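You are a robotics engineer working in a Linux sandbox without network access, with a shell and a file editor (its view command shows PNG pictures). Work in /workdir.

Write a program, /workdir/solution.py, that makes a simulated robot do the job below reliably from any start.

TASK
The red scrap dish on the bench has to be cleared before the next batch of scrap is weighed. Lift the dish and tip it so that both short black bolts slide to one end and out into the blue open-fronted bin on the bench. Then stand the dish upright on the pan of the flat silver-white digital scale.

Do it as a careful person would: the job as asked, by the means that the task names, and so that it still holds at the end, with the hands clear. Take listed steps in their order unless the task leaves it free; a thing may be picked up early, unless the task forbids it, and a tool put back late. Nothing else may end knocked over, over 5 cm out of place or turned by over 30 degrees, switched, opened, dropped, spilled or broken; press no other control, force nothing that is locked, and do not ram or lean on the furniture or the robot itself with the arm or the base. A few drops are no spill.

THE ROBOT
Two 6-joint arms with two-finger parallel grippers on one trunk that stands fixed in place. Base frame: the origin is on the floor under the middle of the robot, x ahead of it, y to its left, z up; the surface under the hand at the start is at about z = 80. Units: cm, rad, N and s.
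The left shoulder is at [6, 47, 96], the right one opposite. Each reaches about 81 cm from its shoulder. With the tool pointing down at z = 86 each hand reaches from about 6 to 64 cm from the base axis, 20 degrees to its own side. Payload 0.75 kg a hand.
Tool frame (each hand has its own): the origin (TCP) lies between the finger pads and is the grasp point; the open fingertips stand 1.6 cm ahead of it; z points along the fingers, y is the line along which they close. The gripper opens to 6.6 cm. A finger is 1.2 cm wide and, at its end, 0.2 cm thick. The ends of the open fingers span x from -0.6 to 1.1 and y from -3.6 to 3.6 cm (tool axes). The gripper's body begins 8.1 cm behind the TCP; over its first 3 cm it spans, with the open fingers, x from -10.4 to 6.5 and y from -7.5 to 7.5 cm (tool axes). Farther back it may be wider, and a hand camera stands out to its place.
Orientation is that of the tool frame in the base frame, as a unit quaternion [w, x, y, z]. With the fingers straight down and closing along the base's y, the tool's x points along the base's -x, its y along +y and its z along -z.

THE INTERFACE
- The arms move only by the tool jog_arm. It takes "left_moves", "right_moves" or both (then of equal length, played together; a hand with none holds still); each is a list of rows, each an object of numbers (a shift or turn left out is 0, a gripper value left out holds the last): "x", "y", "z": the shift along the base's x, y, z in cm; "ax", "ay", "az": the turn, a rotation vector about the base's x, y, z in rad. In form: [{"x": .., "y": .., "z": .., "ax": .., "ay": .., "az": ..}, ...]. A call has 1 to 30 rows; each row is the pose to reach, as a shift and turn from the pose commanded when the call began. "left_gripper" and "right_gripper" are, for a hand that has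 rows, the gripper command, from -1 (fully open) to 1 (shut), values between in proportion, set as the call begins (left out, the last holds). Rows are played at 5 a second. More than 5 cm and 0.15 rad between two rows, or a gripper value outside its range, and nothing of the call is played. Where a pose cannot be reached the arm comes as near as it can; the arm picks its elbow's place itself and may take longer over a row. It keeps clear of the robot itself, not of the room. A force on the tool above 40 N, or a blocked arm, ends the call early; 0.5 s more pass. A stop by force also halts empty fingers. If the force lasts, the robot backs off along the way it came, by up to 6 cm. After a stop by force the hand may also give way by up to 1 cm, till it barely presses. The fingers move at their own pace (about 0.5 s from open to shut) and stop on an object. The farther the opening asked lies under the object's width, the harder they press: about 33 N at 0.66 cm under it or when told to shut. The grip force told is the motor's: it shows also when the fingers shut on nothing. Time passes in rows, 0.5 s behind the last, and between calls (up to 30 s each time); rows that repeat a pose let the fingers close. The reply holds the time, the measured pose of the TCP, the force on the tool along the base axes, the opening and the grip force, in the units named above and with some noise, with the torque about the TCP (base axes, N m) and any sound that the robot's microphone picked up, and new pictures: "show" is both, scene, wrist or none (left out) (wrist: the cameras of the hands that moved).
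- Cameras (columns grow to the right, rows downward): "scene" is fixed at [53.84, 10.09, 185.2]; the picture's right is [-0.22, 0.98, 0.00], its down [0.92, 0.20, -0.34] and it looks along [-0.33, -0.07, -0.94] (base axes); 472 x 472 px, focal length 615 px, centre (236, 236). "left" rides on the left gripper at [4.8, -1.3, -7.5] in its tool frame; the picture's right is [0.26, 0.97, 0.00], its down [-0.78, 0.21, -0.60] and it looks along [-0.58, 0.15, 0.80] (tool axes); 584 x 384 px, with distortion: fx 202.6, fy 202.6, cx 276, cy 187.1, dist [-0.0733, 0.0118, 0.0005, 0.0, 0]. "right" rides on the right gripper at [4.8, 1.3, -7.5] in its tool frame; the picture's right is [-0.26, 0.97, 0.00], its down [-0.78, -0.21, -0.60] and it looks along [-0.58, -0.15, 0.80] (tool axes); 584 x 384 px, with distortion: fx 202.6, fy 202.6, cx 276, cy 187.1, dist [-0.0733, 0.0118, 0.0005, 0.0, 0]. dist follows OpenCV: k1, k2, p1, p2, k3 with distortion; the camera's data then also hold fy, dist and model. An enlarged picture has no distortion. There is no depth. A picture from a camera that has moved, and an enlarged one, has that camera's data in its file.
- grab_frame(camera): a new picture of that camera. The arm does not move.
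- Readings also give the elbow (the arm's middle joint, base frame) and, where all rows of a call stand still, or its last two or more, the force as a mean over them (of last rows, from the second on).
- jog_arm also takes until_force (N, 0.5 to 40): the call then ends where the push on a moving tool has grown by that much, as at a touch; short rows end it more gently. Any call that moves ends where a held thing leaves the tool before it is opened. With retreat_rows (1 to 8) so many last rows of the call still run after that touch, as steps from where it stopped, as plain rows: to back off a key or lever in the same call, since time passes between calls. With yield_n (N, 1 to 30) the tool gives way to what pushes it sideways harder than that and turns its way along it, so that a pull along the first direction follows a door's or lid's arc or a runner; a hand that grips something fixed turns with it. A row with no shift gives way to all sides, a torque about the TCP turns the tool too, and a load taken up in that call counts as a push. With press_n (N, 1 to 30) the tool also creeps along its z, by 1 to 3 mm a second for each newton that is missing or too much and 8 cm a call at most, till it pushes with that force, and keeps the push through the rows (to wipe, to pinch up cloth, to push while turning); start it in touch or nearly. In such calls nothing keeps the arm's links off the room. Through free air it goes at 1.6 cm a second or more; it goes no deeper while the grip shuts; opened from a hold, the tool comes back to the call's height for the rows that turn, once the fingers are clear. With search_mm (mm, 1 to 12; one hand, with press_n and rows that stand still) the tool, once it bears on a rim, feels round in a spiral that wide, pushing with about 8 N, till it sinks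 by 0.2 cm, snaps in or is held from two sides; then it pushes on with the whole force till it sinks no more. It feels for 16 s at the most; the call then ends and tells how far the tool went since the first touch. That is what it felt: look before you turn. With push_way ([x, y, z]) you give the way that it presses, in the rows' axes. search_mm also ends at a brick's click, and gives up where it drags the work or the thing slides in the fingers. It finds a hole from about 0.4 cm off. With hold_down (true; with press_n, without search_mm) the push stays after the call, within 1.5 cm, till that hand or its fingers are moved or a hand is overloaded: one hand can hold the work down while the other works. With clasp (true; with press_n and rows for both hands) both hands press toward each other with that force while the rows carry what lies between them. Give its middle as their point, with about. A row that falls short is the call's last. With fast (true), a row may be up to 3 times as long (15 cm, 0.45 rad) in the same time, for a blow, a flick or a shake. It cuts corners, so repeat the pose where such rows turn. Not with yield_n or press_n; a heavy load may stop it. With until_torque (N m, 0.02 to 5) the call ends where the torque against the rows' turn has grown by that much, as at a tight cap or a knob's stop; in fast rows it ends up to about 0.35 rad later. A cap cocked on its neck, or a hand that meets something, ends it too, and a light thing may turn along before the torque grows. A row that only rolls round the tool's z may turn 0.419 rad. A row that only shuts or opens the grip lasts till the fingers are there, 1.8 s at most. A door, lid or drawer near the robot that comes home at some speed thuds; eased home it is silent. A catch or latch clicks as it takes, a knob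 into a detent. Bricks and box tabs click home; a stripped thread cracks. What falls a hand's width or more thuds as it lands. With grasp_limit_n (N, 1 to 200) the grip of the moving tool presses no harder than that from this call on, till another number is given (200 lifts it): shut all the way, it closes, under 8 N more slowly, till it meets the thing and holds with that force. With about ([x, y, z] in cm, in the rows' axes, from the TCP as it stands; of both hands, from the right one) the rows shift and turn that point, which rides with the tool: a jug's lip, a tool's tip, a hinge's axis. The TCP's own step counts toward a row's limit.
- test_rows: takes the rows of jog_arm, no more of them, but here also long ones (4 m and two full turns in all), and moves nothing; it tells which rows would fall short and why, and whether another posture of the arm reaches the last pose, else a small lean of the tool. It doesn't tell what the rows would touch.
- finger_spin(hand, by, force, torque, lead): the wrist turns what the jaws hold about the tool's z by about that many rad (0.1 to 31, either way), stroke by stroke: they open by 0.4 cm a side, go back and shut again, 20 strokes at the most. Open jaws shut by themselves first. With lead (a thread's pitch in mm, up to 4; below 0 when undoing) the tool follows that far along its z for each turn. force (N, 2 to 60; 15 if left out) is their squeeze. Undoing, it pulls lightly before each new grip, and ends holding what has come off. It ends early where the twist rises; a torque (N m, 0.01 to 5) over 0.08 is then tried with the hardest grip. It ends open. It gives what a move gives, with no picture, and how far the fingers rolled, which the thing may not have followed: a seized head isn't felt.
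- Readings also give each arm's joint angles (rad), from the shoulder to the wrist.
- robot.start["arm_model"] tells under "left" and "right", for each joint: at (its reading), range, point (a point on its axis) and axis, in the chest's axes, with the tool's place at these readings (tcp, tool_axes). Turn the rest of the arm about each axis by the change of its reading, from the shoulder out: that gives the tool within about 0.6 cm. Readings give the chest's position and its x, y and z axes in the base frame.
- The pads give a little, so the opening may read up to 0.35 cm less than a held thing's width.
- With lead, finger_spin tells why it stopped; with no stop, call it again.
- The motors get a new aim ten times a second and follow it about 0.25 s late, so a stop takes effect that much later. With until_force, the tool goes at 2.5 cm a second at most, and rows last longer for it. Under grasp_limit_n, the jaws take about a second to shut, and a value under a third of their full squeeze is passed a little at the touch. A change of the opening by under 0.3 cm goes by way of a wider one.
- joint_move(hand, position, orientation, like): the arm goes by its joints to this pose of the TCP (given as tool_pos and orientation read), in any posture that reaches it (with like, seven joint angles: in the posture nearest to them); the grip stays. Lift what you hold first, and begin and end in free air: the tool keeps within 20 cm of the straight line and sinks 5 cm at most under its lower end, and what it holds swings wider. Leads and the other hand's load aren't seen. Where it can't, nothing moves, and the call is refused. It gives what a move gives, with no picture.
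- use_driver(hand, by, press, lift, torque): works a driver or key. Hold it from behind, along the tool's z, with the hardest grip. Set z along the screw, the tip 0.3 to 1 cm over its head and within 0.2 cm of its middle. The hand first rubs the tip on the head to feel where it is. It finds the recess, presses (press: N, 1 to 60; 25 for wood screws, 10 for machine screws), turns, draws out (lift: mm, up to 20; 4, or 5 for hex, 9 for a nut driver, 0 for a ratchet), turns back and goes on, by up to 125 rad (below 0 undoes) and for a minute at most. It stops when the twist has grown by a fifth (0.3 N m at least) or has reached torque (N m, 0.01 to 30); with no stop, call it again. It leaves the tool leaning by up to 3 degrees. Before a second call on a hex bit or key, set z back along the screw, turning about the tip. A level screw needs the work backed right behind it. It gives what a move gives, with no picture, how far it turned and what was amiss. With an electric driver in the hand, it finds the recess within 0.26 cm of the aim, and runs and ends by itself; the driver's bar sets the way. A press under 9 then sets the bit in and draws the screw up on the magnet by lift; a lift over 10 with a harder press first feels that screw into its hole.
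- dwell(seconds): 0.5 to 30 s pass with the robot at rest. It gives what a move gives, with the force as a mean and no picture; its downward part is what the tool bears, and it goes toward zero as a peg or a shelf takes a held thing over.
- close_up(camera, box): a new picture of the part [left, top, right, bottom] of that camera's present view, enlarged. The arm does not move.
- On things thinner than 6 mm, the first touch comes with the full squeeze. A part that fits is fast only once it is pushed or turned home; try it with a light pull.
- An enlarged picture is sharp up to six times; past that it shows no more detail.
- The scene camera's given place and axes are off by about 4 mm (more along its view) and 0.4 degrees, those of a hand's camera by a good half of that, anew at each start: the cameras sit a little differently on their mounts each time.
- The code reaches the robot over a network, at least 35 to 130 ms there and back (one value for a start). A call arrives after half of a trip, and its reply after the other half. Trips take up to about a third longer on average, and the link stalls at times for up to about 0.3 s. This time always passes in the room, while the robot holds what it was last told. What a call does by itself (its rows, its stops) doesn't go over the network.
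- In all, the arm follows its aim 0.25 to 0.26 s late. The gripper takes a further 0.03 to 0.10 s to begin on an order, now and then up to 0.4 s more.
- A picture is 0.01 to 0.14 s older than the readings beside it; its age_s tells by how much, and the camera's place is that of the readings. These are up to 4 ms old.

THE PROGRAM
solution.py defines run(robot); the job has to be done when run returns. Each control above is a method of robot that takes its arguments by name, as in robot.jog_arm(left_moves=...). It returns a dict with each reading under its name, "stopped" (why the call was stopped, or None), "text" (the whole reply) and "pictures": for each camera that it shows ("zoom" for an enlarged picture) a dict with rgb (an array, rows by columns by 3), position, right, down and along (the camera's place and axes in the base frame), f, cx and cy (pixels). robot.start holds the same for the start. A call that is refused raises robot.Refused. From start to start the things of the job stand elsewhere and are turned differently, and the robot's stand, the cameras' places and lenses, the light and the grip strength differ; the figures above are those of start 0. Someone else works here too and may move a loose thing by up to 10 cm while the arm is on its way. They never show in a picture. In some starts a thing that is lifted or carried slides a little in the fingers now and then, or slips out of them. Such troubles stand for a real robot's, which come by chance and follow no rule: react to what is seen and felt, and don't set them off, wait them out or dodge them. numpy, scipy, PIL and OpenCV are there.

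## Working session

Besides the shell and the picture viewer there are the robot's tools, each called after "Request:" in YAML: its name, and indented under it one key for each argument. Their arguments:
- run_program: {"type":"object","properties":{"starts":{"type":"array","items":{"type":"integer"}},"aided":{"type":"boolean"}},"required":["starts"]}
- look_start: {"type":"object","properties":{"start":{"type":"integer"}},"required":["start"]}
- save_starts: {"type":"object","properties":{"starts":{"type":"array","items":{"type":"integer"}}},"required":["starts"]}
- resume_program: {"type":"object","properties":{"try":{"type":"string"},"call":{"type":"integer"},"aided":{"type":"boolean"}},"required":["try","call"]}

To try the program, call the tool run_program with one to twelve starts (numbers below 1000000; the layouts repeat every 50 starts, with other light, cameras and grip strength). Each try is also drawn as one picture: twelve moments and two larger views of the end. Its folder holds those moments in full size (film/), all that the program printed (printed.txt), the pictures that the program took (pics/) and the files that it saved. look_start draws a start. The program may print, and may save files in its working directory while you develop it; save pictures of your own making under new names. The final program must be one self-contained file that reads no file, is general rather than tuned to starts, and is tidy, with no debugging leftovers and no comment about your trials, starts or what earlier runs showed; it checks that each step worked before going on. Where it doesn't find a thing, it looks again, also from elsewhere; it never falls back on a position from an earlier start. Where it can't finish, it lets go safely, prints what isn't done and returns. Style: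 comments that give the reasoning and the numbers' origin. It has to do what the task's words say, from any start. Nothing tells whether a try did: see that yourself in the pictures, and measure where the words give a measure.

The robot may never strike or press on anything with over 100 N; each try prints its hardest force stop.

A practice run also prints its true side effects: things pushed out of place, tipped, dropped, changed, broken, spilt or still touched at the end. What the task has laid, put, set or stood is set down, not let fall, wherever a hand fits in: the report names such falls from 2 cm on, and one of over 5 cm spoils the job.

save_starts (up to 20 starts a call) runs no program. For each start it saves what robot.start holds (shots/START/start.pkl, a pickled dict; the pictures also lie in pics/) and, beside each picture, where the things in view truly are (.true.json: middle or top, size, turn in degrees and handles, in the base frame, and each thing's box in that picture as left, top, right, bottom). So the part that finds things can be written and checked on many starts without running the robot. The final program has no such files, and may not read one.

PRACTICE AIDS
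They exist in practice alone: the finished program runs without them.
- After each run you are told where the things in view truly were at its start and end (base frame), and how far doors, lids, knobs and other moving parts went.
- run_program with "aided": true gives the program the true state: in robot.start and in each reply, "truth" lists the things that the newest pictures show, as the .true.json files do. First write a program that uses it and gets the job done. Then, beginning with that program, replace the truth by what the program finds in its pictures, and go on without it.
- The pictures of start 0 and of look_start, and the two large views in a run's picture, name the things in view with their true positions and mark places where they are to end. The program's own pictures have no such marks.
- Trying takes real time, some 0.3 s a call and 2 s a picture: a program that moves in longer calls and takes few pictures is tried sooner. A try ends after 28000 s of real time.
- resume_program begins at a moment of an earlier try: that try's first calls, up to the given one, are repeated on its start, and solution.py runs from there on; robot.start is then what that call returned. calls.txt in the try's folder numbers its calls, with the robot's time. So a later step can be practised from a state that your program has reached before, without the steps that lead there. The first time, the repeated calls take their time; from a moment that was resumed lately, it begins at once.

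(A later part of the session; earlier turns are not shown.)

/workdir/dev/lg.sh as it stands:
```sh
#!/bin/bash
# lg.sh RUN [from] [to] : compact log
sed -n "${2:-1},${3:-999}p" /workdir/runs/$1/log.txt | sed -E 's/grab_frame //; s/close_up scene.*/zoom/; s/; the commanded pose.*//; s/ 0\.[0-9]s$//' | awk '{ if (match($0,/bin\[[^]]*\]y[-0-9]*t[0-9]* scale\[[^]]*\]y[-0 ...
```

Request:
run_program:
  starts: [69,67,53,68,64,57,59,62]
  aided: true

```text
start 69: the program ran to its end; ended at 156 s after 123 calls; force stops 0; side effects: none; picture: runs/014_start69/film.png
truly, at the start (base frame, cm): scrap dish middle [35.0, 0.0, 81.5], turned -90.0 degrees; reject bin middle [42.9, 15.7, 83.7], turned 3.0 degrees; short reject bolt middle [35.0, 1.5, 81.6], turned -90.0 degrees; short reject bolt middle [35.0, -1.5, 81.6], turned -90.0 degrees; digital scale pan top [37.8, -22.0, 81.8], turned -90.0 degrees; digital scale middle [36.0, -22.0, 80.9], turned -90.0 degrees; digital scale tare button middle [27.4, -27.5, 81.9], slid to -0.0 (shut 0.0, open 0.2); flange bolt middle [54.5, 6.5, 82.6], turned -44.0 degrees; flange bolt middle [54.5, 11.0, 82.6], turned -67.0 degrees; flange bolt middle [54.5, 15.5, 82.6], turned -90.0 degrees; alignment pin middle [54.5, -5.0, 82.7], turned -70.0 degrees; left nest clamp middle [60.5, -11.9, 88.2], turned to 0.0 degrees (shut 0.0, open 100.0); alignment pin middle [54.5, -1.5, 82.7], turned -90.0 degrees; flange bolt middle [58.0, 6.5, 82.6], turned 25.0 degrees; flange bolt middle [58.0, 11.0, 82.6], turned 2.0 degrees; flange bolt middle [58.0, 15.5, 82.6], turned -21.0 degrees
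truly, at the end (base frame, cm): scrap dish middle [38.2, -21.7, 83.3], turned -59.0 degrees; reject bin middle [42.9, 15.8, 83.7], turned 3.0 degrees; short reject bolt middle [38.6, 17.9, 81.2], turned 83.0 degrees; short reject bolt middle [42.3, 10.2, 81.4], turned 108.0 degrees; digital scale pan top [37.8, -22.0, 81.8], turned -90.0 degrees; digital scale tare button middle [27.4, -27.5, 81.9], slid to -0.0 (shut 0.0, open 0.2); digital scale middle [36.0, -22.0, 80.9], turned -90.0 degrees
truly, parts that move: digital scale tare button slides from 0 (shut) to 2 (open) mm: -0 at the start, -0 to -0 on the way, -0 at the end; left nest clamp turns from 0 (shut) to 100 (open) degrees: 0 at the start, 0 to 0 on the way, 0 at the end; right bench drawer slides from 0 (shut) to 330 (open) mm: 0 at the start, 0 to 0 on the way, 0 at the end
Done: both bolts are in the bin and the dish stands on the scale.

start 67: the program ran to its end; ended at 134 s after 93 calls; force stops 0; side effects: none; picture: runs/014_start67/film.png
truly, at the start (base frame, cm): scrap dish middle [35.0, 0.0, 81.5], turned -90.0 degrees; reject bin middle [38.8, 23.1, 83.7], turned 173.0 degrees; short reject bolt middle [35.0, 1.5, 81.6], turned -90.0 degrees; short reject bolt middle [35.0, -1.5, 81.6], turned -90.0 degrees; digital scale pan top [37.8, -22.0, 81.8], turned -90.0 degrees; digital scale middle [36.0, -22.0, 80.9], turned -90.0 degrees; digital scale tare button middle [27.4, -27.5, 81.9], slid to -0.0 (shut 0.0, open 0.2); flange bolt middle [54.5, 11.0, 82.6], turned -67.0 degrees; flange bolt middle [54.5, 6.5, 82.6], turned -44.0 degrees; flange bolt middle [54.5, 15.5, 82.6], turned -90.0 degrees; left nest clamp middle [60.5, -11.9, 88.2], turned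 to 0.0 degrees (shut 0.0, open 100.0); alignment pin middle [54.5, -5.0, 82.7], turned -70.0 degrees; alignment pin middle [54.5, -1.5, 82.7], turned -90.0 degrees; flange bolt middle [58.0, 11.0, 82.6], turned 2.0 degrees; flange bolt middle [58.0, 6.5, 82.6], turned 25.0 degrees; flange bolt middle [58.0, 15.5, 82.6], turned -21.0 degrees
truly, at the end (base frame, cm): scrap dish middle [38.1, -21.6, 83.3], turned -92.0 degrees; reject bin middle [38.9, 23.1, 83.7], turned 173.0 degrees; short reject bolt middle [43.1, 22.2, 81.2], turned -12.0 degrees; short reject bolt middle [38.0, 20.7, 81.2], turned 91.0 degrees; digital scale pan top [37.8, -22.0, 81.8], turned -90.0 degrees; digital scale tare button middle [27.4, -27.5, 81.9], slid to -0.0 (shut 0.0, open 0.2); digital scale middle [36.0, -22.0, 80.9], turned -90.0 degrees
truly, parts that move: digital scale tare button slides from 0 (shut) to 2 (open) mm: -0 at the start, -0 to -0 on the way, -0 at the end; left nest clamp turns from 0 (shut) to 100 (open) degrees: 0 at the start, 0 to 0 on the way, 0 at the end; test bolt turns from 0 (shut) to 790 (open) degrees: 0 at the start, 0 to 0 on the way, 0 at the end
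Done: both bolts are in the bin and the dish stands on the scale.

start 53: the program ran to its end; ended at 83 s after 73 calls; force stops 0; side effects: none; picture: runs/014_start53/film.png
truly, at the start (base frame, cm): scrap dish middle [35.0, 0.0, 81.5], turned -90.0 degrees; reject bin middle [38.8, 20.0, 83.7], turned 61.0 degrees; short reject bolt middle [35.0, 1.5, 81.6], turned -90.0 degrees; short reject bolt middle [35.0, -1.5, 81.6], turned -90.0 degrees; digital scale pan top [37.8, -22.0, 81.8], turned -90.0 degrees; digital scale middle [36.0, -22.0, 80.9], turned -90.0 degrees; digital scale tare button middle [27.4, -27.5, 81.9], slid to -0.0 (shut 0.0, open 0.2); left nest clamp middle [60.5, -11.9, 88.2], turned to 0.0 degrees (shut 0.0, open 100.0); flange bolt middle [54.5, 11.0, 82.6], turned -67.0 degrees; flange bolt middle [54.5, 6.5, 82.6], turned -44.0 degrees; flange bolt middle [54.5, 15.5, 82.6], turned -90.0 degrees; alignment pin middle [54.5, -5.0, 82.7], turned -70.0 degrees; alignment pin middle [54.5, -1.5, 82.7], turned -90.0 degrees; flange bolt middle [58.0, 11.0, 82.6], turned 2.0 degrees; flange bolt middle [58.0, 6.5, 82.6], turned 25.0 degrees; flange bolt middle [58.0, 15.5, 82.6], turned -21.0 degrees
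truly, at the end (base frame, cm): scrap dish middle [30.9, -0.8, 81.5], turned -90.0 degrees; reject bin middle [38.8, 20.0, 83.7], turned 61.0 degrees; short reject bolt middle [31.0, 0.7, 81.6], turned -90.0 degrees; short reject bolt middle [30.9, -2.3, 81.6], turned -91.0 degrees; digital scale pan top [37.8, -22.0, 81.8], turned -90.0 degrees; digital scale tare button middle [27.4, -27.5, 81.9], slid to -0.0 (shut 0.0, open 0.2); digital scale middle [36.0, -22.0, 80.9], turned -90.0 degrees
truly, parts that move: digital scale tare button slides from 0 (shut) to 2 (open) mm: -0 at the start, -0 to -0 on the way, -0 at the end; left nest clamp turns from 0 (shut) to 100 (open) degrees: 0 at the start, 0 to 0 on the way, 0 at the end
Setback: no place for the dish is within reach.
Setback: no place for the dish is within reach.
Setback: no place for the dish is within reach.
Setback: no place for the dish is within reach.
Setback: no place for the dish is within reach.
Setback: no place for the dish is within reach.
Setback: no place for the dish is within reach.
Setback: no place for the dish is within reach.
Setback: no place for the dish is within reach.
Setback: no place for the dish is within reach.
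Setback: no place for the dish is within reach.
Setback: no place for the dish is within reach.
Setback: no place for the dish is within reach.
Setback: no place for the dish is within reach.
Not done: only 0 of the 2 bolts were seen in the bin; the dish does not stand on the scale.

start 68: the program ran to its end; ended at 125 s after 91 calls; force stops 0; side effects: none; picture: runs/014_start68/film.png
truly, at the start (base frame, cm): scrap dish middle [40.0, 5.0, 81.5], turned -90.0 degrees; reject bin middle [46.1, 24.1, 83.7], turned 166.0 degrees; short reject bolt middle [40.0, 6.5, 81.6], turned -90.0 degrees; short reject bolt middle [40.0, 3.5, 81.6], turned -90.0 degrees; digital scale pan top [42.8, -17.0, 81.8], turned -90.0 degrees; digital scale tare button middle [32.4, -22.5, 81.9], slid to -0.0 (shut 0.0, open 0.2); digital scale middle [41.0, -17.0, 80.9], turned -90.0 degrees; flange bolt middle [59.5, 11.5, 82.6], turned -44.0 degrees; left nest clamp middle [65.5, -6.9, 88.2], turned to 0.0 degrees (shut 0.0, open 100.0); alignment pin middle [59.5, 0.0, 82.7], turned -70.0 degrees; flange bolt middle [59.5, 16.0, 82.6], turned -67.0 degrees
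truly, at the end (base frame, cm): scrap dish middle [42.5, -16.5, 83.3], turned 93.0 degrees; reject bin middle [46.1, 24.2, 83.7], turned 166.0 degrees; short reject bolt middle [48.9, 23.6, 81.4], turned 8.0 degrees; short reject bolt middle [48.1, 28.7, 81.2], turned -88.0 degrees; digital scale pan top [42.8, -17.0, 81.8], turned -90.0 degrees; digital scale tare button middle [32.4, -22.5, 81.9], slid to -0.0 (shut 0.0, open 0.2); digital scale middle [41.0, -17.0, 80.9], turned -90.0 degrees
truly, parts that move: digital scale tare button slides from 0 (shut) to 2 (open) mm: -0 at the start, -0 to -0 on the way, -0 at the end; left nest clamp turns from 0 (shut) to 100 (open) degrees: 0 at the start, 0 to 0 on the way, 0 at the end; test bolt turns from 0 (shut) to 790 (open) degrees: 0 at the start, 0 to 0 on the way, 0 at the end; right bench drawer slides from 0 (shut) to 330 (open) mm: 0 at the start, 0 to 0 on the way, 0 at the end
Done: both bolts are in the bin and the dish stands on the scale.

start 64: the program ran to its end; ended at 105 s after 93 calls; force stops 0; side effects: none; picture: runs/014_start64/film.png
truly, at the start (base frame, cm): scrap dish middle [40.0, 5.0, 81.5], turned -90.0 degrees; reject bin middle [38.4, 31.0, 83.7], turned 145.0 degrees; short reject bolt middle [40.0, 6.5, 81.6], turned -90.0 degrees; short reject bolt middle [40.0, 3.5, 81.6], turned -90.0 degrees; digital scale pan top [42.8, -17.0, 81.8], turned -90.0 degrees; digital scale tare button middle [32.4, -22.5, 81.9], slid to -0.0 (shut 0.0, open 0.2); flange bolt middle [59.5, 20.5, 82.6], turned -90.0 degrees; flange bolt middle [59.5, 16.0, 82.6], turned -67.0 degrees; direction switch middle [66.4, 44.0, 107.5], slid to 0.0 (shut 0.0, open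 1.2); flange bolt middle [59.5, 11.5, 82.6], turned -44.0 degrees
truly, at the end (base frame, cm): scrap dish middle [42.7, -16.9, 83.3], turned -90.0 degrees; reject bin middle [38.4, 31.0, 83.7], turned 145.0 degrees; short reject bolt middle [37.3, 28.7, 81.2], turned -32.0 degrees; short reject bolt middle [38.9, 37.0, 81.2], turned 76.0 degrees; digital scale pan top [42.8, -17.0, 81.8], turned -90.0 degrees; digital scale tare button middle [32.4, -22.5, 81.9], slid to -0.0 (shut 0.0, open 0.2); digital scale middle [41.0, -17.0, 80.9], turned -90.0 degrees
truly, parts that move: digital scale tare button slides from 0 (shut) to 2 (open) mm: -0 at the start, -0 to -0 on the way, -0 at the end; direction switch slides from 0 (shut) to 12 (open) mm: 0 at the start, 0 to 0 on the way, 0 at the end; left nest clamp turns from 0 (shut) to 100 (open) degrees: 0 at the start, 0 to 0 on the way, 0 at the end; test bolt turns from 0 (shut) to 790 (open) degrees: 0 at the start, 0 to 0 on the way, 0 at the end; right bench drawer slides from 0 (shut) to 330 (open) mm: 0 at the start, 0 to 0 on the way, 0 at the end
Done: both bolts are in the bin and the dish stands on the scale.

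start 57: the program ran to its end; ended at 138 s after 122 calls; force stops 0; side effects: none; picture: runs/014_start57/film.png
truly, at the start (base frame, cm): scrap dish middle [35.0, 5.0, 81.5], turned -90.0 degrees; reject bin middle [37.5, 33.5, 83.7], turned -151.0 degrees; short reject bolt middle [35.0, 6.5, 81.6], turned -90.0 degrees; short reject bolt middle [35.0, 3.5, 81.6], turned -90.0 degrees; digital scale pan top [37.8, -17.0, 81.8], turned -90.0 degrees; digital scale middle [36.0, -17.0, 80.9], turned -90.0 degrees; digital scale tare button middle [27.4, -22.5, 81.9], slid to -0.0 (shut 0.0, open 0.2); flange bolt middle [54.5, 16.0, 82.6], turned -67.0 degrees; flange bolt middle [54.5, 20.5, 82.6], turned -90.0 degrees; flange bolt middle [54.5, 11.5, 82.6], turned -44.0 degrees; left nest clamp middle [60.5, -6.9, 88.2], turned to 0.0 degrees (shut 0.0, open 100.0); direction switch middle [61.4, 44.0, 107.5], slid to 0.0 (shut 0.0, open 1.2); flange bolt middle [58.0, 16.0, 82.6], turned 2.0 degrees; flange bolt middle [58.0, 20.5, 82.6], turned -21.0 degrees; alignment pin middle [54.5, 0.0, 82.7], turned -70.0 degrees; flange bolt middle [58.0, 11.5, 82.6], turned 25.0 degrees
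truly, at the end (base frame, cm): scrap dish middle [38.0, -16.6, 83.3], turned -90.0 degrees; reject bin middle [37.5, 33.5, 83.7], turned -151.0 degrees; short reject bolt middle [38.4, 32.3, 81.4], turned 90.0 degrees; short reject bolt middle [42.5, 29.3, 81.2], turned -170.0 degrees; digital scale pan top [37.8, -17.0, 81.8], turned -90.0 degrees; digital scale tare button middle [27.4, -22.5, 81.9], slid to -0.0 (shut 0.0, open 0.2); digital scale middle [36.0, -17.0, 80.9], turned -90.0 degrees
truly, parts that move: digital scale tare button slides from 0 (shut) to 2 (open) mm: -0 at the start, -0 to -0 on the way, -0 at the end; left nest clamp turns from 0 (shut) to 100 (open) degrees: 0 at the start, 0 to 0 on the way, 0 at the end; direction switch slides from 0 (shut) to 12 (open) mm: 0 at the start, 0 to 0 on the way, 0 at the end; test bolt turns from 0 (shut) to 790 (open) degrees: 0 at the start, 0 to 0 on the way, 0 at the end; scanner trigger slides from 0 (shut) to 4 (open) mm: -0 at the start, -0 to -0 on the way, -0 at the end; right bench drawer slides from 0 (shut) to 330 (open) mm: 0 at the start, 0 to 0 on the way, 0 at the end
Setback: the dish is not where it was.
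Setback: the hand could not be lined up with the dish.
Done: both bolts are in the bin and the dish stands on the scale.

start 59: the program ran to its end; ended at 116 s after 101 calls; force stops 0; side effects: none; picture: runs/014_start59/film.png
truly, at the start (base frame, cm): scrap dish middle [35.0, 0.0, 81.5], turned -90.0 degrees; reject bin middle [36.1, 34.2, 83.7], turned -95.0 degrees; short reject bolt middle [35.0, 1.5, 81.6], turned -90.0 degrees; short reject bolt middle [35.0, -1.5, 81.6], turned -90.0 degrees; digital scale pan top [37.8, -22.0, 81.8], turned -90.0 degrees; digital scale middle [36.0, -22.0, 80.9], turned -90.0 degrees; digital scale tare button middle [27.4, -27.5, 81.9], slid to -0.0 (shut 0.0, open 0.2); flange bolt middle [54.5, 11.0, 82.6], turned -67.0 degrees; flange bolt middle [54.5, 15.5, 82.6], turned -90.0 degrees; flange bolt middle [54.5, 6.5, 82.6], turned -44.0 degrees; alignment pin middle [54.5, -5.0, 82.7], turned -70.0 degrees; left nest clamp middle [60.5, -11.9, 88.2], turned to 0.0 degrees (shut 0.0, open 100.0); alignment pin middle [54.5, -1.5, 82.7], turned -90.0 degrees; flange bolt middle [58.0, 11.0, 82.6], turned 2.0 degrees; flange bolt middle [58.0, 15.5, 82.6], turned -21.0 degrees; flange bolt middle [58.0, 6.5, 82.6], turned 25.0 degrees
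truly, at the end (base frame, cm): scrap dish middle [37.6, -22.3, 83.3], turned -93.0 degrees; reject bin middle [36.1, 34.2, 83.7], turned -95.0 degrees; short reject bolt middle [40.2, 38.2, 81.7], turned 29.0 degrees; short reject bolt middle [41.8, 34.1, 81.2], turned -144.0 degrees; digital scale pan top [37.8, -22.0, 81.8], turned -90.0 degrees; digital scale tare button middle [27.4, -27.5, 81.9], slid to -0.0 (shut 0.0, open 0.2); digital scale middle [36.0, -22.0, 80.9], turned -90.0 degrees
truly, parts that move: digital scale tare button slides from 0 (shut) to 2 (open) mm: -0 at the start, -0 to -0 on the way, -0 at the end; left nest clamp turns from 0 (shut) to 100 (open) degrees: 0 at the start, 0 to 0 on the way, 0 at the end; test bolt turns from 0 (shut) to 790 (open) degrees: 0 at the start, 0 to 0 on the way, 0 at the end; direction switch slides from 0 (shut) to 12 (open) mm: 0 at the start, 0 to 0 on the way, 0 at the end; left bench drawer slides from 0 (shut) to 330 (open) mm: 0 at the start, 0 to 0 on the way, 0 at the end; right bench drawer slides from 0 (shut) to 330 (open) mm: 0 at the start, 0 to 0 on the way, 0 at the end
Done: both bolts are in the bin and the dish stands on the scale.

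start 62: the program ran to its end; ended at 152 s after 134 calls; force stops 0; side effects: none; picture: runs/014_start62/film.png
truly, at the start (base frame, cm): scrap dish middle [35.0, 5.0, 81.5], turned -90.0 degrees; reject bin middle [41.9, 33.8, 83.7], turned 163.0 degrees; short reject bolt middle [35.0, 6.5, 81.6], turned -90.0 degrees; short reject bolt middle [35.0, 3.5, 81.6], turned -90.0 degrees; digital scale pan top [37.8, -17.0, 81.8], turned -90.0 degrees; digital scale middle [36.0, -17.0, 80.9], turned -90.0 degrees; digital scale tare button middle [27.4, -22.5, 81.9], slid to -0.0 (shut 0.0, open 0.2); flange bolt middle [54.5, 16.0, 82.6], turned -67.0 degrees; flange bolt middle [54.5, 20.5, 82.6], turned -90.0 degrees; flange bolt middle [54.5, 11.5, 82.6], turned -44.0 degrees; flange bolt middle [58.0, 16.0, 82.6], turned 2.0 degrees; flange bolt middle [58.0, 20.5, 82.6], turned -21.0 degrees; left nest clamp middle [60.5, -6.9, 88.2], turned to 0.0 degrees (shut 0.0, open 100.0); flange bolt middle [58.0, 11.5, 82.6], turned 25.0 degrees; alignment pin middle [54.5, 0.0, 82.7], turned -70.0 degrees; alignment pin middle [54.5, 3.5, 82.7], turned -90.0 degrees
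truly, at the end (base frame, cm): scrap dish middle [37.7, -16.7, 83.3], turned -91.0 degrees; reject bin middle [41.9, 33.8, 83.7], turned 163.0 degrees; short reject bolt middle [41.8, 26.3, 81.2], turned 62.0 degrees; short reject bolt middle [45.2, 32.4, 81.7], turned -52.0 degrees; digital scale pan top [37.8, -17.0, 81.8], turned -90.0 degrees; digital scale tare button middle [27.4, -22.5, 81.9], slid to -0.0 (shut 0.0, open 0.2); digital scale middle [36.0, -17.0, 80.9], turned -90.0 degrees
truly, parts that move: digital scale tare button slides from 0 (shut) to 2 (open) mm: -0 at the start, -0 to -0 on the way, -0 at the end; left nest clamp turns from 0 (shut) to 100 (open) degrees: 0 at the start, 0 to 0 on the way, 0 at the end; test bolt turns from 0 (shut) to 790 (open) degrees: 0 at the start, 0 to 0 on the way, 0 at the end; scanner trigger slides from 0 (shut) to 4 (open) mm: -0 at the start, -0 to -0 on the way, -0 at the end; direction switch slides from 0 (shut) to 12 (open) mm: 0 at the start, 0 to 0 on the way, 0 at the end; nutrunner trigger slides from 0 (shut) to 6 (open) mm: -0 at the start, -0 to -0 on the way, -0 at the end; right bench drawer slides from 0 (shut) to 330 (open) mm: 0 at the start, 0 to 0 on the way, 0 at the end
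Setback: the dish has slid too far to be tipped.
Done: both bolts are in the bin and the dish stands on the scale.
```

```bash
cd /workdir && wc -l src/*.py && cat src/e_job.py
```

```text
  152 src/a_base.py
  322 src/b_vision.py
  152 src/c_arm.py
  278 src/d_plan.py
  379 src/e_job.py
 1283 total


# ---------------------------------------------------------------- the job

GOOD_FIT = 0.6       # share of an outline that must fit; the right thing gives 0.75 to 1
GOOD_SCALE = 0.7
FIRM_HOLD = 0.9      # the fingertips' least depth below the rim; a fresh pinch has 1.8 cm
ROUNDS = 15          # the plain case takes three


def has_moved(T, before):
    """More than the fits differ from picture to picture, with part of the thing covered."""
    distance, angle = apart(T, before)
    return distance > 1.5 or angle > 10 * DEG


def levelled(T, z=BENCH):
    return level(*T[:2, 3], z, yaw_of(T))


class Job:
    def __init__(self, robot):
        self.robot = robot
        self.arms = [Arm(robot, side) for side in ("left", "right")]
        self.world = World()
        self.bolts = []    # places of the bolts that lie in the dish
        self.binned = 0    # how many bolts have been seen in the bin
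        self.shifts = 0    # how often the dish has been moved to get a better hold
        self.tips = 0      # how often the dish has been tipped all the way
        self.weighed = False

    # ---- looking

    def scene(self):
        picture = self.robot.grab_frame(camera="scene")["pictures"]["scene"]
        return View("scene", picture, [part for arm in self.arms for part in arm.parts()])

    def hand_view(self, arm):
        picture = self.robot.grab_frame(camera=arm.side)["pictures"][arm.side]
        return HandView(arm.side, picture, arm.parts()[:4])

    def close_up(self, view, T, radius):
        point = T[:3, 3]
        reach = min(radius * view.K[0, 0] / view.distance(point), view.size.min() / 2 - 1)
        middle = np.clip(view.pixels(point), reach, view.size - 1 - reach)
        reply = self.robot.close_up(camera=view.camera,
                                    box=[int(v) for v in np.r_[middle - reach, middle + reach]])
        return type(view)(view.camera, reply["pictures"]["zoom"], view.robot_parts)

    def nearest_arms(self, place):
        return sorted(self.arms, key=lambda arm: norm(arm.shoulder[:2] - place[:2]))

    def views(self, places):
        """The scene camera's view and then, as long as more are wanted, the hands' views down
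        on these places."""
        yield self.scene()
        for place in places:
            self.clear_hands()
            arm = self.nearest_arms(place)[0]
            arm.follow(free_path(self.world, arm, arm.aim, lookout(self.world, arm, place)),
                       opening=FULL_OPENING)
            yield self.hand_view(arm)

    def find_scale(self, view):
        finder = ScaleFinder(view)
        T, score = (None, 0.0) if self.world.scale is None else finder.refine(self.world.scale)
        if score < GOOD_SCALE:
            T, score = finder.search()
        return T if score >= GOOD_SCALE else None

    def survey(self):
        """Find the dish with the bolts in it, the bin and the scale."""
        world, dish, bin_pose, scale = self.world, None, None, None
        for view in self.views([(34, y) for y in (5, 25, -5, -25)]):
            if dish is None:
                T, share = find_standing(view, RED_DISH)
                if share >= GOOD_FIT:
                    dish, dish_view = T, view
                    self.bolts = bolts_in_dish(self.close_up(view, T, 9), T)
            if bin_pose is None:
                T, share = find_standing(view, BLUE_BIN)
                if share >= GOOD_FIT:
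                    world.bin = bin_pose = levelled(T)
            if scale is None:
                scale = self.find_scale(view.past(dish))
            missing = [name for name, T in (("dish", dish), ("bin", bin_pose), ("scale", scale))
                       if T is None]
            if not missing:
                break
        else:
            raise Setback(f"the {' and the '.join(missing)} could not be found")
        world.scale, world.dish = scale, levelled(dish)
        if world.back == np.inf:
            world.back = apply(scale, ring(8.5, 11, SCALE_CORNER, 0))[:, 0].max()
        if ground_gap(dish[:3, 3], scale, SCALE_SIZE) < 0:
            top = raised(dish, SCALE_SIZE[2])
            world.dish = levelled(track(dish_view, RED_DISH, top, dish_view.standing)[0],
                                  BENCH + SCALE_SIZE[2])
        # Within 2.5 cm of the pan's middle, all of the dish is on the pan however it is turned.
        self.weighed = norm(apply(inv(scale), world.dish[:3, 3]) - PAN) < 2.5
        self.clear_hands()

    def count_binned(self):
        """The bin's near wall may hide a bolt from the scene camera; then a hand looks in."""
        places = []    # in the bin's frame
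        for view in self.views([self.world.bin[:3, 3]]):
            T, share = track(view, BLUE_BIN, self.world.bin, view.standing)
            if share >= GOOD_FIT:
                seen = [apply(inv(T), place) for place in bolts_in_bin(self.close_up(view, T, 12), T)]
                places = seen + [old for old in places if all(norm(old - new) > 3 for new in seen)]
            if len(places) >= BOLTS:
                break
        self.binned = len(places)
        self.clear_hands()

    def dish_from_hand(self, arm, guess):
        """The dish as the hand's camera sees it. The error of the hand's read pose is in this
        result too, so the two cancel when the hand is sent by it."""
        dish, share = track(self.hand_view(arm), RED_DISH, guess, HAND_EYE)
        if share < GOOD_FIT:
            raise Setback("the dish is not where it was")
        return dish

    def measure_hold(self, arm):
        """See how the dish sits in the fingers, as it may have slid; gives the hand's view."""
        view = self.hand_view(arm)
        for swivel in (0, 0.5, -0.5, 1.0, -1.0) if arm.holding else ():
            guess = arm.tool @ pose(0, turn(Y * swivel)) @ inv(arm.grasp)
            dish, share = track(view, RED_DISH, guess, PINCHED)
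            if share >= GOOD_FIT:
                arm.grasp = inv(dish) @ arm.tool
                return view
        raise Setback("the dish is not in the fingers")

    def true_offset(self, view, arm, point, otherwise=np.zeros(3)):
        """How far a point of the held dish truly lies from its reading, unless the arm hides it.

        The bin and the scale were found by the scene camera too, so its own error cancels.
        """
        seen, share = track(self.close_up(view, arm.dish, 11), RED_DISH, arm.dish, IN_AIR)
        offset = apply(seen, point) - apply(arm.dish, point)
        return offset if share >= GOOD_FIT and norm(offset) < 4 else otherwise

    def bin_moved(self, view):
        """The arm may cover all of the bin, so only blue in a new place tells of a move."""
        T, share = track(view, BLUE_BIN, self.world.bin, view.standing)
        if share < GOOD_FIT:
            T, share = find_standing(view, BLUE_BIN)
        moved = share >= GOOD_FIT and has_moved(T, self.world.bin)
        if moved:
            self.world.bin = levelled(T)
        return moved

    def scale_moved(self, view):
        T = self.find_scale(view)
        moved = T is not None and has_moved(T, self.world.scale)
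        if moved:
            self.world.scale = T
        return moved

    # ---- handling the dish

    def take(self, arm, grasp):
        """Go down over the wall by the hand's camera, pinch it and lift the dish."""
        world, dish = self.world, self.world.dish
        arm.follow(free_path(world, arm, arm.aim, raised(dish @ grasp, STAGE)), opening=WALL_OPENING)
        for attempt in range(7):
            dish = self.dish_from_hand(arm, dish)
            if apart(dish, world.dish)[0] > 3.5:
                raise Setback("the dish has been moved")
            hover = dish @ raised(grasp, HOVER)
            off = apply(inv(dish), arm.tool[:3, 3]) - apply(inv(dish), hover[:3, 3])
            if norm(off[:2]) < 0.35 and off[2] < 0.6 and apart(arm.tool, hover)[1] < 3 * DEG:
                break
            # The first step stops 1.5 cm short, since going up again would turn the friction.
            arm.nudge(raised(hover, 1.5) if attempt == 0 else hover, pace=1.5)
        else:
            raise Setback("the hand could not be lined up with the dish")
        seat = raised(arm.tool, -HOVER - off[2])
        for _ in range(3):
            if arm.tool[2, 3] - seat[2, 3] > 0.2:
                arm.nudge(seat, pace=0.7)
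        seen = inv(self.dish_from_hand(arm, dish)) @ arm.tool
        if abs(seen[1, 3] - grasp[1, 3]) > 0.9 or apart(seen, grasp)[0] > 1.5:
            raise Setback("the fingers are not astride the wall")
        arm.grip(0)
        if not arm.holding:
            raise Setback("the fingers missed the wall")
        arm.grasp = grasp
        arm.follow([raised(arm.aim, CARRY_MARGIN + 0.6)], pace=1.0)
        self.measure_hold(arm)

    def lower(self, arm):
        """Go down in small steps until something bears the dish; then let go."""
        lowest, free = BENCH + arm.grasp[2, 3] - 3.0, None
        while arm.upthrust < (15 if free is None else free) + 5:
            height = arm.tool[2, 3]
            if height < lowest:
                raise Setback("nothing was felt under the dish")
            arm.jog([raised(arm.aim, -0.4)])
            # Friction reads like a touch until the arm slides; from then on it is steady.
            if free is None and height - arm.tool[2, 3] > 0.25:
                free = arm.upthrust
        arm.jog([raised(arm.aim, 0.6)])    # takes the push off, so that the fingers do not sink
        arm.grip(WALL_OPENING)
        arm.grasp = None

    def stand(self, arm, spots, suits=None):
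        """Stand the held dish on the first of the places in `spots(world)` that will do."""
        world = self.world
        for _ in range(3):
            plan = plan_set_down(world, arm, arm.grasp, arm.dish, spots(world), suits)
            if plan is None:
                raise Setback("no place for the dish is within reach")
            hover = raised(plan[0], CARRY_MARGIN)
            arm.follow(plan[1], pace=2.0)
            self.measure_hold(arm)
            view = self.scene()
            if not (self.bin_moved(view.past(arm.dish)) | self.scale_moved(view.past(arm.dish))):
                # One move puts it over the spot and levels it, should it have slid on the way.
                hover[:2, 3] -= self.true_offset(view, arm, Z * 1.5)[:2]
                hover[2, 3] = max(arm.dish[2, 3], hover[2, 3] - 1)
                arm.nudge(hover @ eased(arm.grasp), pace=1.0)
                return self.lower(arm)
        raise Setback("the things round the place for the dish keep being moved")

    def tip(self, arm, dishes):
        """Tip the dish through these poses and back. Before each stage the aim is set right;
        a moved bin or a slide that spoils the plan ends the tipping early."""
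        way, offset, lip = [arm.aim], np.zeros(3), lip_of(arm.grasp)
        # Each tipping that has left a bolt behind adds 10 degrees to the next.
        stages = sorted({0, SAFE_TIP, ON_END, FULL_TIP, FULL_TIP + min(10 * self.tips, EXTRA_TIP)})
        try:
            for begin, end in zip(stages, stages[1:]):
                if begin <= SAFE_TIP:    # beyond it the dish is too dark for the hand's camera
                    self.measure_hold(arm)
                    if DISH_SIZE[2] - apply(arm.grasp, Z * FINGERTIP)[2] < FIRM_HOLD:
                        raise Setback("the dish has slid too far to be tipped")
                view = self.scene()
                path = [T @ arm.grasp for T in dishes[begin // TIP_STEP:end // TIP_STEP + 1]]
                if (self.bin_moved(view.past(arm.dish)) or arm.leeway(path) < 0.02
                        or self.world.hand_gap(path) < MARGIN - 0.3):
                    return
                offset = self.true_offset(view, arm, lip, offset)
                if begin == 0:
                    way += path
                    arm.follow(path, pace=2.0, turn_pace=0.08)
                else:
                    miss = apply(arm.dish, lip) + offset - apply(arm.aim @ inv(arm.grasp), lip)
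                    way += [pose(-miss * (1, 1, 0)) @ T for T in path]
                    # Slowly, so that the bolts drop from the lip and are not flung.
                    arm.follow(way[-len(path):], pace=1.0, turn_pace=0.04)
            self.robot.dwell(seconds=1.0)
        finally:
            self.tips += tilt_of(arm.dish) > (ON_END + FULL_TIP) / 2 * DEG
            reached = np.argmin([sum(apart(T, arm.aim)) for T in way])
            arm.follow(way[reached::-1], pace=2.0, turn_pace=0.1)

    def clear_hands(self):
        """Stand down what a hand still holds, and bring both hands to rest."""
        for arm in self.arms:
            if arm.grasp is not None and arm.holding:
                self.stand(arm, bench_spots)
            self.withdraw(arm)

    def withdraw(self, arm):
        arm.grasp = None
        if apart(arm.aim, arm.rest)[0] > 1:
            if arm.opening < WALL_OPENING - 0.3:
                arm.grip(WALL_OPENING)
            if arm.tool[2, 3] < BENCH + STAGE + 2:
                arm.follow([raised(arm.aim, STAGE)], pace=1.5)
            arm.follow(free_path(self.world, arm, arm.aim, arm.rest))

    # ---- the steps

    def choose(self, grasp_for, dish, goal):
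        """An arm that can take the dish from this pose to the goal, with its pinch; or None."""
        for arm in self.nearest_arms(goal[:3, 3]):
            grasp = grasp_for(self.world, arm, dish, self.bolts_at(dish))
            if grasp is not None:
                return arm, grasp
        return None

    def bolts_at(self, dish):
        return apply(dish @ inv(self.world.dish), np.reshape(self.bolts, (-1, 3)))

    def take_for(self, goal, *ways):
        """Take the dish for a step in the first of these ways that is open, and give the arm.
        Where a way is only open from another place, the dish is moved there instead."""
        world = self.world
        for grasp_for in ways:
            choice = self.choose(grasp_for, world.dish, goal)
            if choice:
                self.take(*choice)
                return choice[0]

            def suits(spot):
                return self.choose(grasp_for, spot, goal)

            for arm in self.nearest_arms(world.dish[:3, 3]):
                for _, grasp in grasps(world, arm, world.dish, self.bolts)[:2]:
                    if plan_set_down(world, arm, grasp, world.dish, bench_spots(world), suits):
                        self.take(arm, grasp)
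                        self.shifts += 1
                        return self.stand(arm, bench_spots, suits)
        raise Setback("neither arm can go on with the dish from where it stands")

    def empty_dish(self):
        world = self.world
        ways = [grasp_for_low_pouring] * (self.shifts < 2) + [grasp_for_pouring]
        arm = self.take_for(world.bin, *ways)
        if arm is None:
            return
        for _ in range(3):
            self.bin_moved(self.scene().past(arm.dish))
            plan = plan_pour(world, arm, arm.grasp, arm.dish)
            if plan is None:
                raise Setback("the bin cannot be reached with this hold")
            arm.follow(plan.way_there, pace=2.0)
            self.tip(arm, plan.tipping)
            if not bolts_in_dish(self.measure_hold(arm), arm.dish) and self.tips:
                self.bolts = []
                return self.stand(arm, bench_spots,
                                  lambda spot: self.choose(grasp_for_weighing, spot, world.scale))
        raise Setback("the bolts have not come out")

    def weigh_dish(self):
        arm = self.take_for(self.world.scale, grasp_for_weighing)
        if arm is not None:
            self.stand(arm, lambda world: pan_spots(world, arm, arm.grasp, arm.dish))

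    def round(self):
        """Look, and do the next thing that is undone; gives True if nothing more can be done."""
        self.clear_hands()
        self.survey()
        if self.bolts:
            self.empty_dish()
            return False
        if self.binned < BOLTS:
            self.count_binned()
        if self.weighed:
            return True
        self.weigh_dish()
        return False

    def give_up(self):
        """Stand the dish down, if need be on whatever lies below it, and withdraw the hands."""
        with suppress(Setback):
            self.clear_hands()
        for arm in self.arms:
            with suppress(Setback):
                if arm.grasp is not None and arm.holding:
                    self.lower(arm)
                self.withdraw(arm)

    def undone(self):
        faults = []
        if self.binned < BOLTS:
            faults.append(f"only {self.binned} of the {BOLTS} bolts were seen in the bin")
        if not self.weighed:
            faults.append("the dish does not stand on the scale")
        return faults


def run(robot):
    job = Job(robot)
    for _ in range(ROUNDS):
        try:
            if job.round():
                break
        except Setback as setback:
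            print(f"Setback: {setback}.")
    else:
        job.give_up()
    if job.undone():
        print(f"Not done: {'; '.join(job.undone())}.")
    else:
        print("Done: both bolts are in the bin and the dish stands on the scale.")
```

```bash
cd /workdir && W=170 dev/lg.sh 014_start53 | head -90
```

```text
> round
 1 l 6 t 1.8 [17.35,24.0,112.42] F [7.2,-11.0,10.2] q [0.0,1.78,1.11] w 6.59 0.0  
 2 r 6 t 3.6 [17.2,-23.79,112.19] F [6.2,10.2,9.1] q [0.0,1.78,1.12] w 6.6 0.0  
 3 scene dish[35.0,0.0,81.5]y-90t0 bin[38.8,20.0,83.7]y61t0 scale[36.0,-22.0,80.9]y-90t0 b[[35.0,1.5,81.6],[35.0,-1.5,81.6]]
 = find_standing dish [35.5,0.1,80.0]y90t0 1.00
 4 zoom
 = bolts_in_dish [[35.5,-1.6,81.6],[35.5,1.4,81.6]]
 = find_standing bin [39.3,20.2,80.0]y61t0 1.00
 = search [36.1,-22.3,80.0]y-90t0 0.96 3.7s
 = find_scale [36.1,-22.3,80.0]y-90t0 3.7s
> take left
 5 l 14 t 12.8 [30.92,2.28,90.67] F [-9.7,14.2,-0.2] q [0.21,0.93,2.46] w 2.38 0.0  
 6 left dish[35.0,0.0,81.5]y-90t0 
 = track dish [34.8,0.5,80.2]y95t4 1.00
 7 l 2 t 14.2 [31.55,1.55,88.25] F [2.0,-4.1,5.0] q [0.33,0.8,2.45] w 2.38 0.1  
 8 left dish[35.0,0.0,81.5]y-90t0 
 = track dish [35.0,0.7,80.3]y95t4 1.00
 9 l 2 t 15.3 [31.34,2.08,86.53] F [0.9,-3.7,6.8] q [0.34,0.77,2.41] w 2.38 0.1  
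 10 left dish[35.0,0.0,81.5]y-90t0 
 = track dish [35.2,0.8,80.3]y95t4 1.00
 11 l 5 t 17.1 [31.48,2.08,83.01] F [0.9,-4.0,5.2] q [0.38,0.68,2.36] w 2.38 0.0  
 12 left dish[35.0,0.0,81.5]y-90t0 
 = track dish [35.5,0.9,80.3]y95t4 1.00
 13 l 5 t 19.1 [31.46,2.1,82.93] F [-3.9,5.1,5.5] q [0.38,0.69,2.36] w 0.19 32.8  
 14 l 5 t 20.6 [31.01,2.72,84.52] F [1.4,-1.2,-9.7] q [0.34,0.79,2.42] w 0.19 33.6  
 15 left dish[34.6,0.7,82.9]y-90t3  b[[34.6,2.2,83.1],[34.6,-0.8,83.0]]
 = track dish [34.9,1.7,81.9]y95t7 1.00
 = measure_hold [1.5,4.0,2.1] lean -21 roll -2 twist 1
 = take [1.5,3.8,2.6] lean -20 roll -0 twist 0
> stand left
 16 l 2 t 22.8 [28.81,2.23,84.31] F [6.3,-10.1,-5.2] q [0.2,0.72,2.49] w 0.19 32.8  
 17 left dish[32.4,-0.1,83.2]y-94t6  b[[32.5,1.4,83.4],[32.3,-1.6,83.2]]
 = track dish [32.8,1.0,82.0]y91t3 1.00
 = measure_hold [1.4,4.0,2.1] lean -21 roll -2 twist 1
 18 scene dish[32.4,-0.1,83.2]y-94t6  b[[32.5,1.4,83.4],[32.2,-1.6,83.2]]
 = track bin [39.3,20.2,80.0]y61t0 1.00
 = bin_moved False
 = find_scale [36.1,-22.3,80.0]y-90t0
 = scale_moved False
 19 zoom
 = track dish [32.9,0.3,83.9]y85t4 1.00
 = true_offset [0.0,-0.7,1.8] seen in bin [-20.6,-3.9,5.4]
 20 l 1 t 24.2 [28.84,1.93,84.79] F [8.9,-16.9,-4.8] q [0.23,0.67,2.44] w 0.19 32.9  
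> lower left
 21 l 1 t 25.0 [28.93,1.77,84.85] F [6.7,-15.0,-3.1] q [0.23,0.66,2.44] w 0.19 32.9  
 22 l 1 t 25.8 [28.96,1.74,84.8] F [7.2,-12.8,-2.0] q [0.23,0.65,2.43] w 0.19 32.9  
 23 l 1 t 26.5 [28.95,1.81,84.62] F [6.0,-11.3,-1.2] q [0.24,0.64,2.43] w 0.19 32.9  
 24 l 1 t 27.3 [29.05,1.65,84.68] F [1.9,-4.4,1.6] q [0.24,0.63,2.43] w 0.19 32.7  
 25 l 1 t 28.1 [29.08,1.56,84.67] F [1.8,-5.8,4.0] q [0.24,0.62,2.42] w 0.19 33.4  
 26 l 1 t 28.8 [29.1,1.5,84.55] F [1.2,-4.6,6.3] q [0.25,0.61,2.41] w 0.19 33.6  
 27 l 1 t 29.7 [29.12,1.58,84.17] F [1.4,-3.8,5.6] q [0.25,0.6,2.41] w 0.19 33.2  
 28 l 1 t 30.4 [29.15,1.57,83.77] F [0.6,-3.4,5.9] q [0.26,0.59,2.4] w 0.19 32.8  
 29 l 1 t 31.2 [29.16,1.53,83.27] F [1.0,-3.0,5.3] q [0.26,0.58,2.4] w 0.19 33.2  
 30 l 1 t 32.0 [29.17,1.53,82.88] F [0.3,-3.7,5.0] q [0.27,0.56,2.39] w 0.19 32.6  
 31 l 1 t 32.7 [29.24,1.47,82.85] F [0.4,-3.7,11.2] q [0.27,0.56,2.39] w 0.19 33.0  
 32 l 1 t 33.5 [29.23,1.47,82.84] F [2.7,-5.0,2.7] q [0.27,0.56,2.38] w 0.19 32.9  
 33 l 5 t 35.3 [29.12,1.63,82.75] F [-0.3,0.3,1.9] q [0.27,0.56,2.39] w 2.38 0.0  
> round
 34 l 6 t 37.0 [28.81,2.09,88.59] F [-1.2,0.7,-10.3] q [0.21,0.78,2.47] w 2.38 0.1  
 35 l 14 t 40.4 [17.09,23.5,112.26] F [7.5,-11.9,8.0] q [0.0,1.76,1.14] w 2.38 0.0  
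 36 scene dish[32.7,-1.2,81.5]y-96t0  b[[32.9,0.3,81.6],[32.5,-2.7,81.6]]
 = find_standing dish [33.2,-1.1,80.0]y84t0 1.00
 37 zoom
 = bolts_in_dish [[33.0,-2.8,81.6],[33.4,0.2,81.6]]
 = find_standing bin [39.3,20.2,80.0]y61t0 1.00
 = find_scale [36.1,-22.3,80.0]y-90t0
> take right
 38 r 15 t 46.9 [36.18,-3.34,90.75] F [-11.5,-12.4,0.1] q [0.39,0.77,2.31] w 2.38 0.0  
 39 right dish[32.7,-1.2,81.5]y-96t0 
 = track dish [33.2,-0.1,80.6]y83t3 1.00
 40 r 3 t 48.3 [37.15,-2.05,88.36] F [1.0,1.8,5.8] q [0.56,0.61,2.16] w 2.38 0.0  
 41 right dish[32.7,-1.2,81.5]y-96t0 
 = track dish [33.1,-0.3,80.4]y82t3 1.00
 42 r 2 t 49.4 [36.87,-2.62,86.26] F [1.7,0.6,4.6] q [0.57,0.56,2.13] w 2.38 0.1  
 43 right dish[32.7,-1.2,81.5]y-96t0 
 = track dish [33.0,-0.5,80.4]y82t3 1.00
 44 r 1 t 50.4 [36.24,-2.91,85.42] F [7.4,5.9,0.9] q [0.53,0.54,2.18] w 2.38 0.1  
 45 right dish[32.7,-1.2,81.5]y-96t0 
 = track dish [33.0,-0.5,80.5]y83t2 1.00
 46 r 1 t 51.5 [36.07,-3.0,85.62] F [-6.2,-4.6,-3.8] q [0.54,0.58,2.15] w 2.38 0.1  
 47 right dish[32.7,-1.2,81.5]y-96t0 
 = track dish [33.1,-0.5,80.6]y83t2 1.00
 48 r 1 t 52.4 [36.38,-2.72,86.08] F [-3.2,-3.4,-4.4] q [0.54,0.58,2.16] w 2.38 0.1  
 49 right dish[32.7,-1.2,81.5]y-96t0 
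 = track dish [33.1,-0.5,80.6]y83t2 1.00
 50 r 5 t 54.2 [36.94,-2.1,85.36] F [2.1,2.5,5.2] q [0.6,0.52,2.09] w 2.38 0.0  
 51 r 4 t 55.5 [36.41,-2.83,83.11] F [2.5,2.4,4.9] q [0.6,0.51,2.08] w 2.38 0.0  
 52 right dish[32.7,-1.2,81.5]y-96t0 
 = track dish [32.9,-0.7,80.4]y83t2 0.94
 53 r 5 t 57.5 [36.38,-2.91,83.0] F [-2.8,-2.6,6.4] q [0.61,0.51,2.08] w 0.18 33.1  
```

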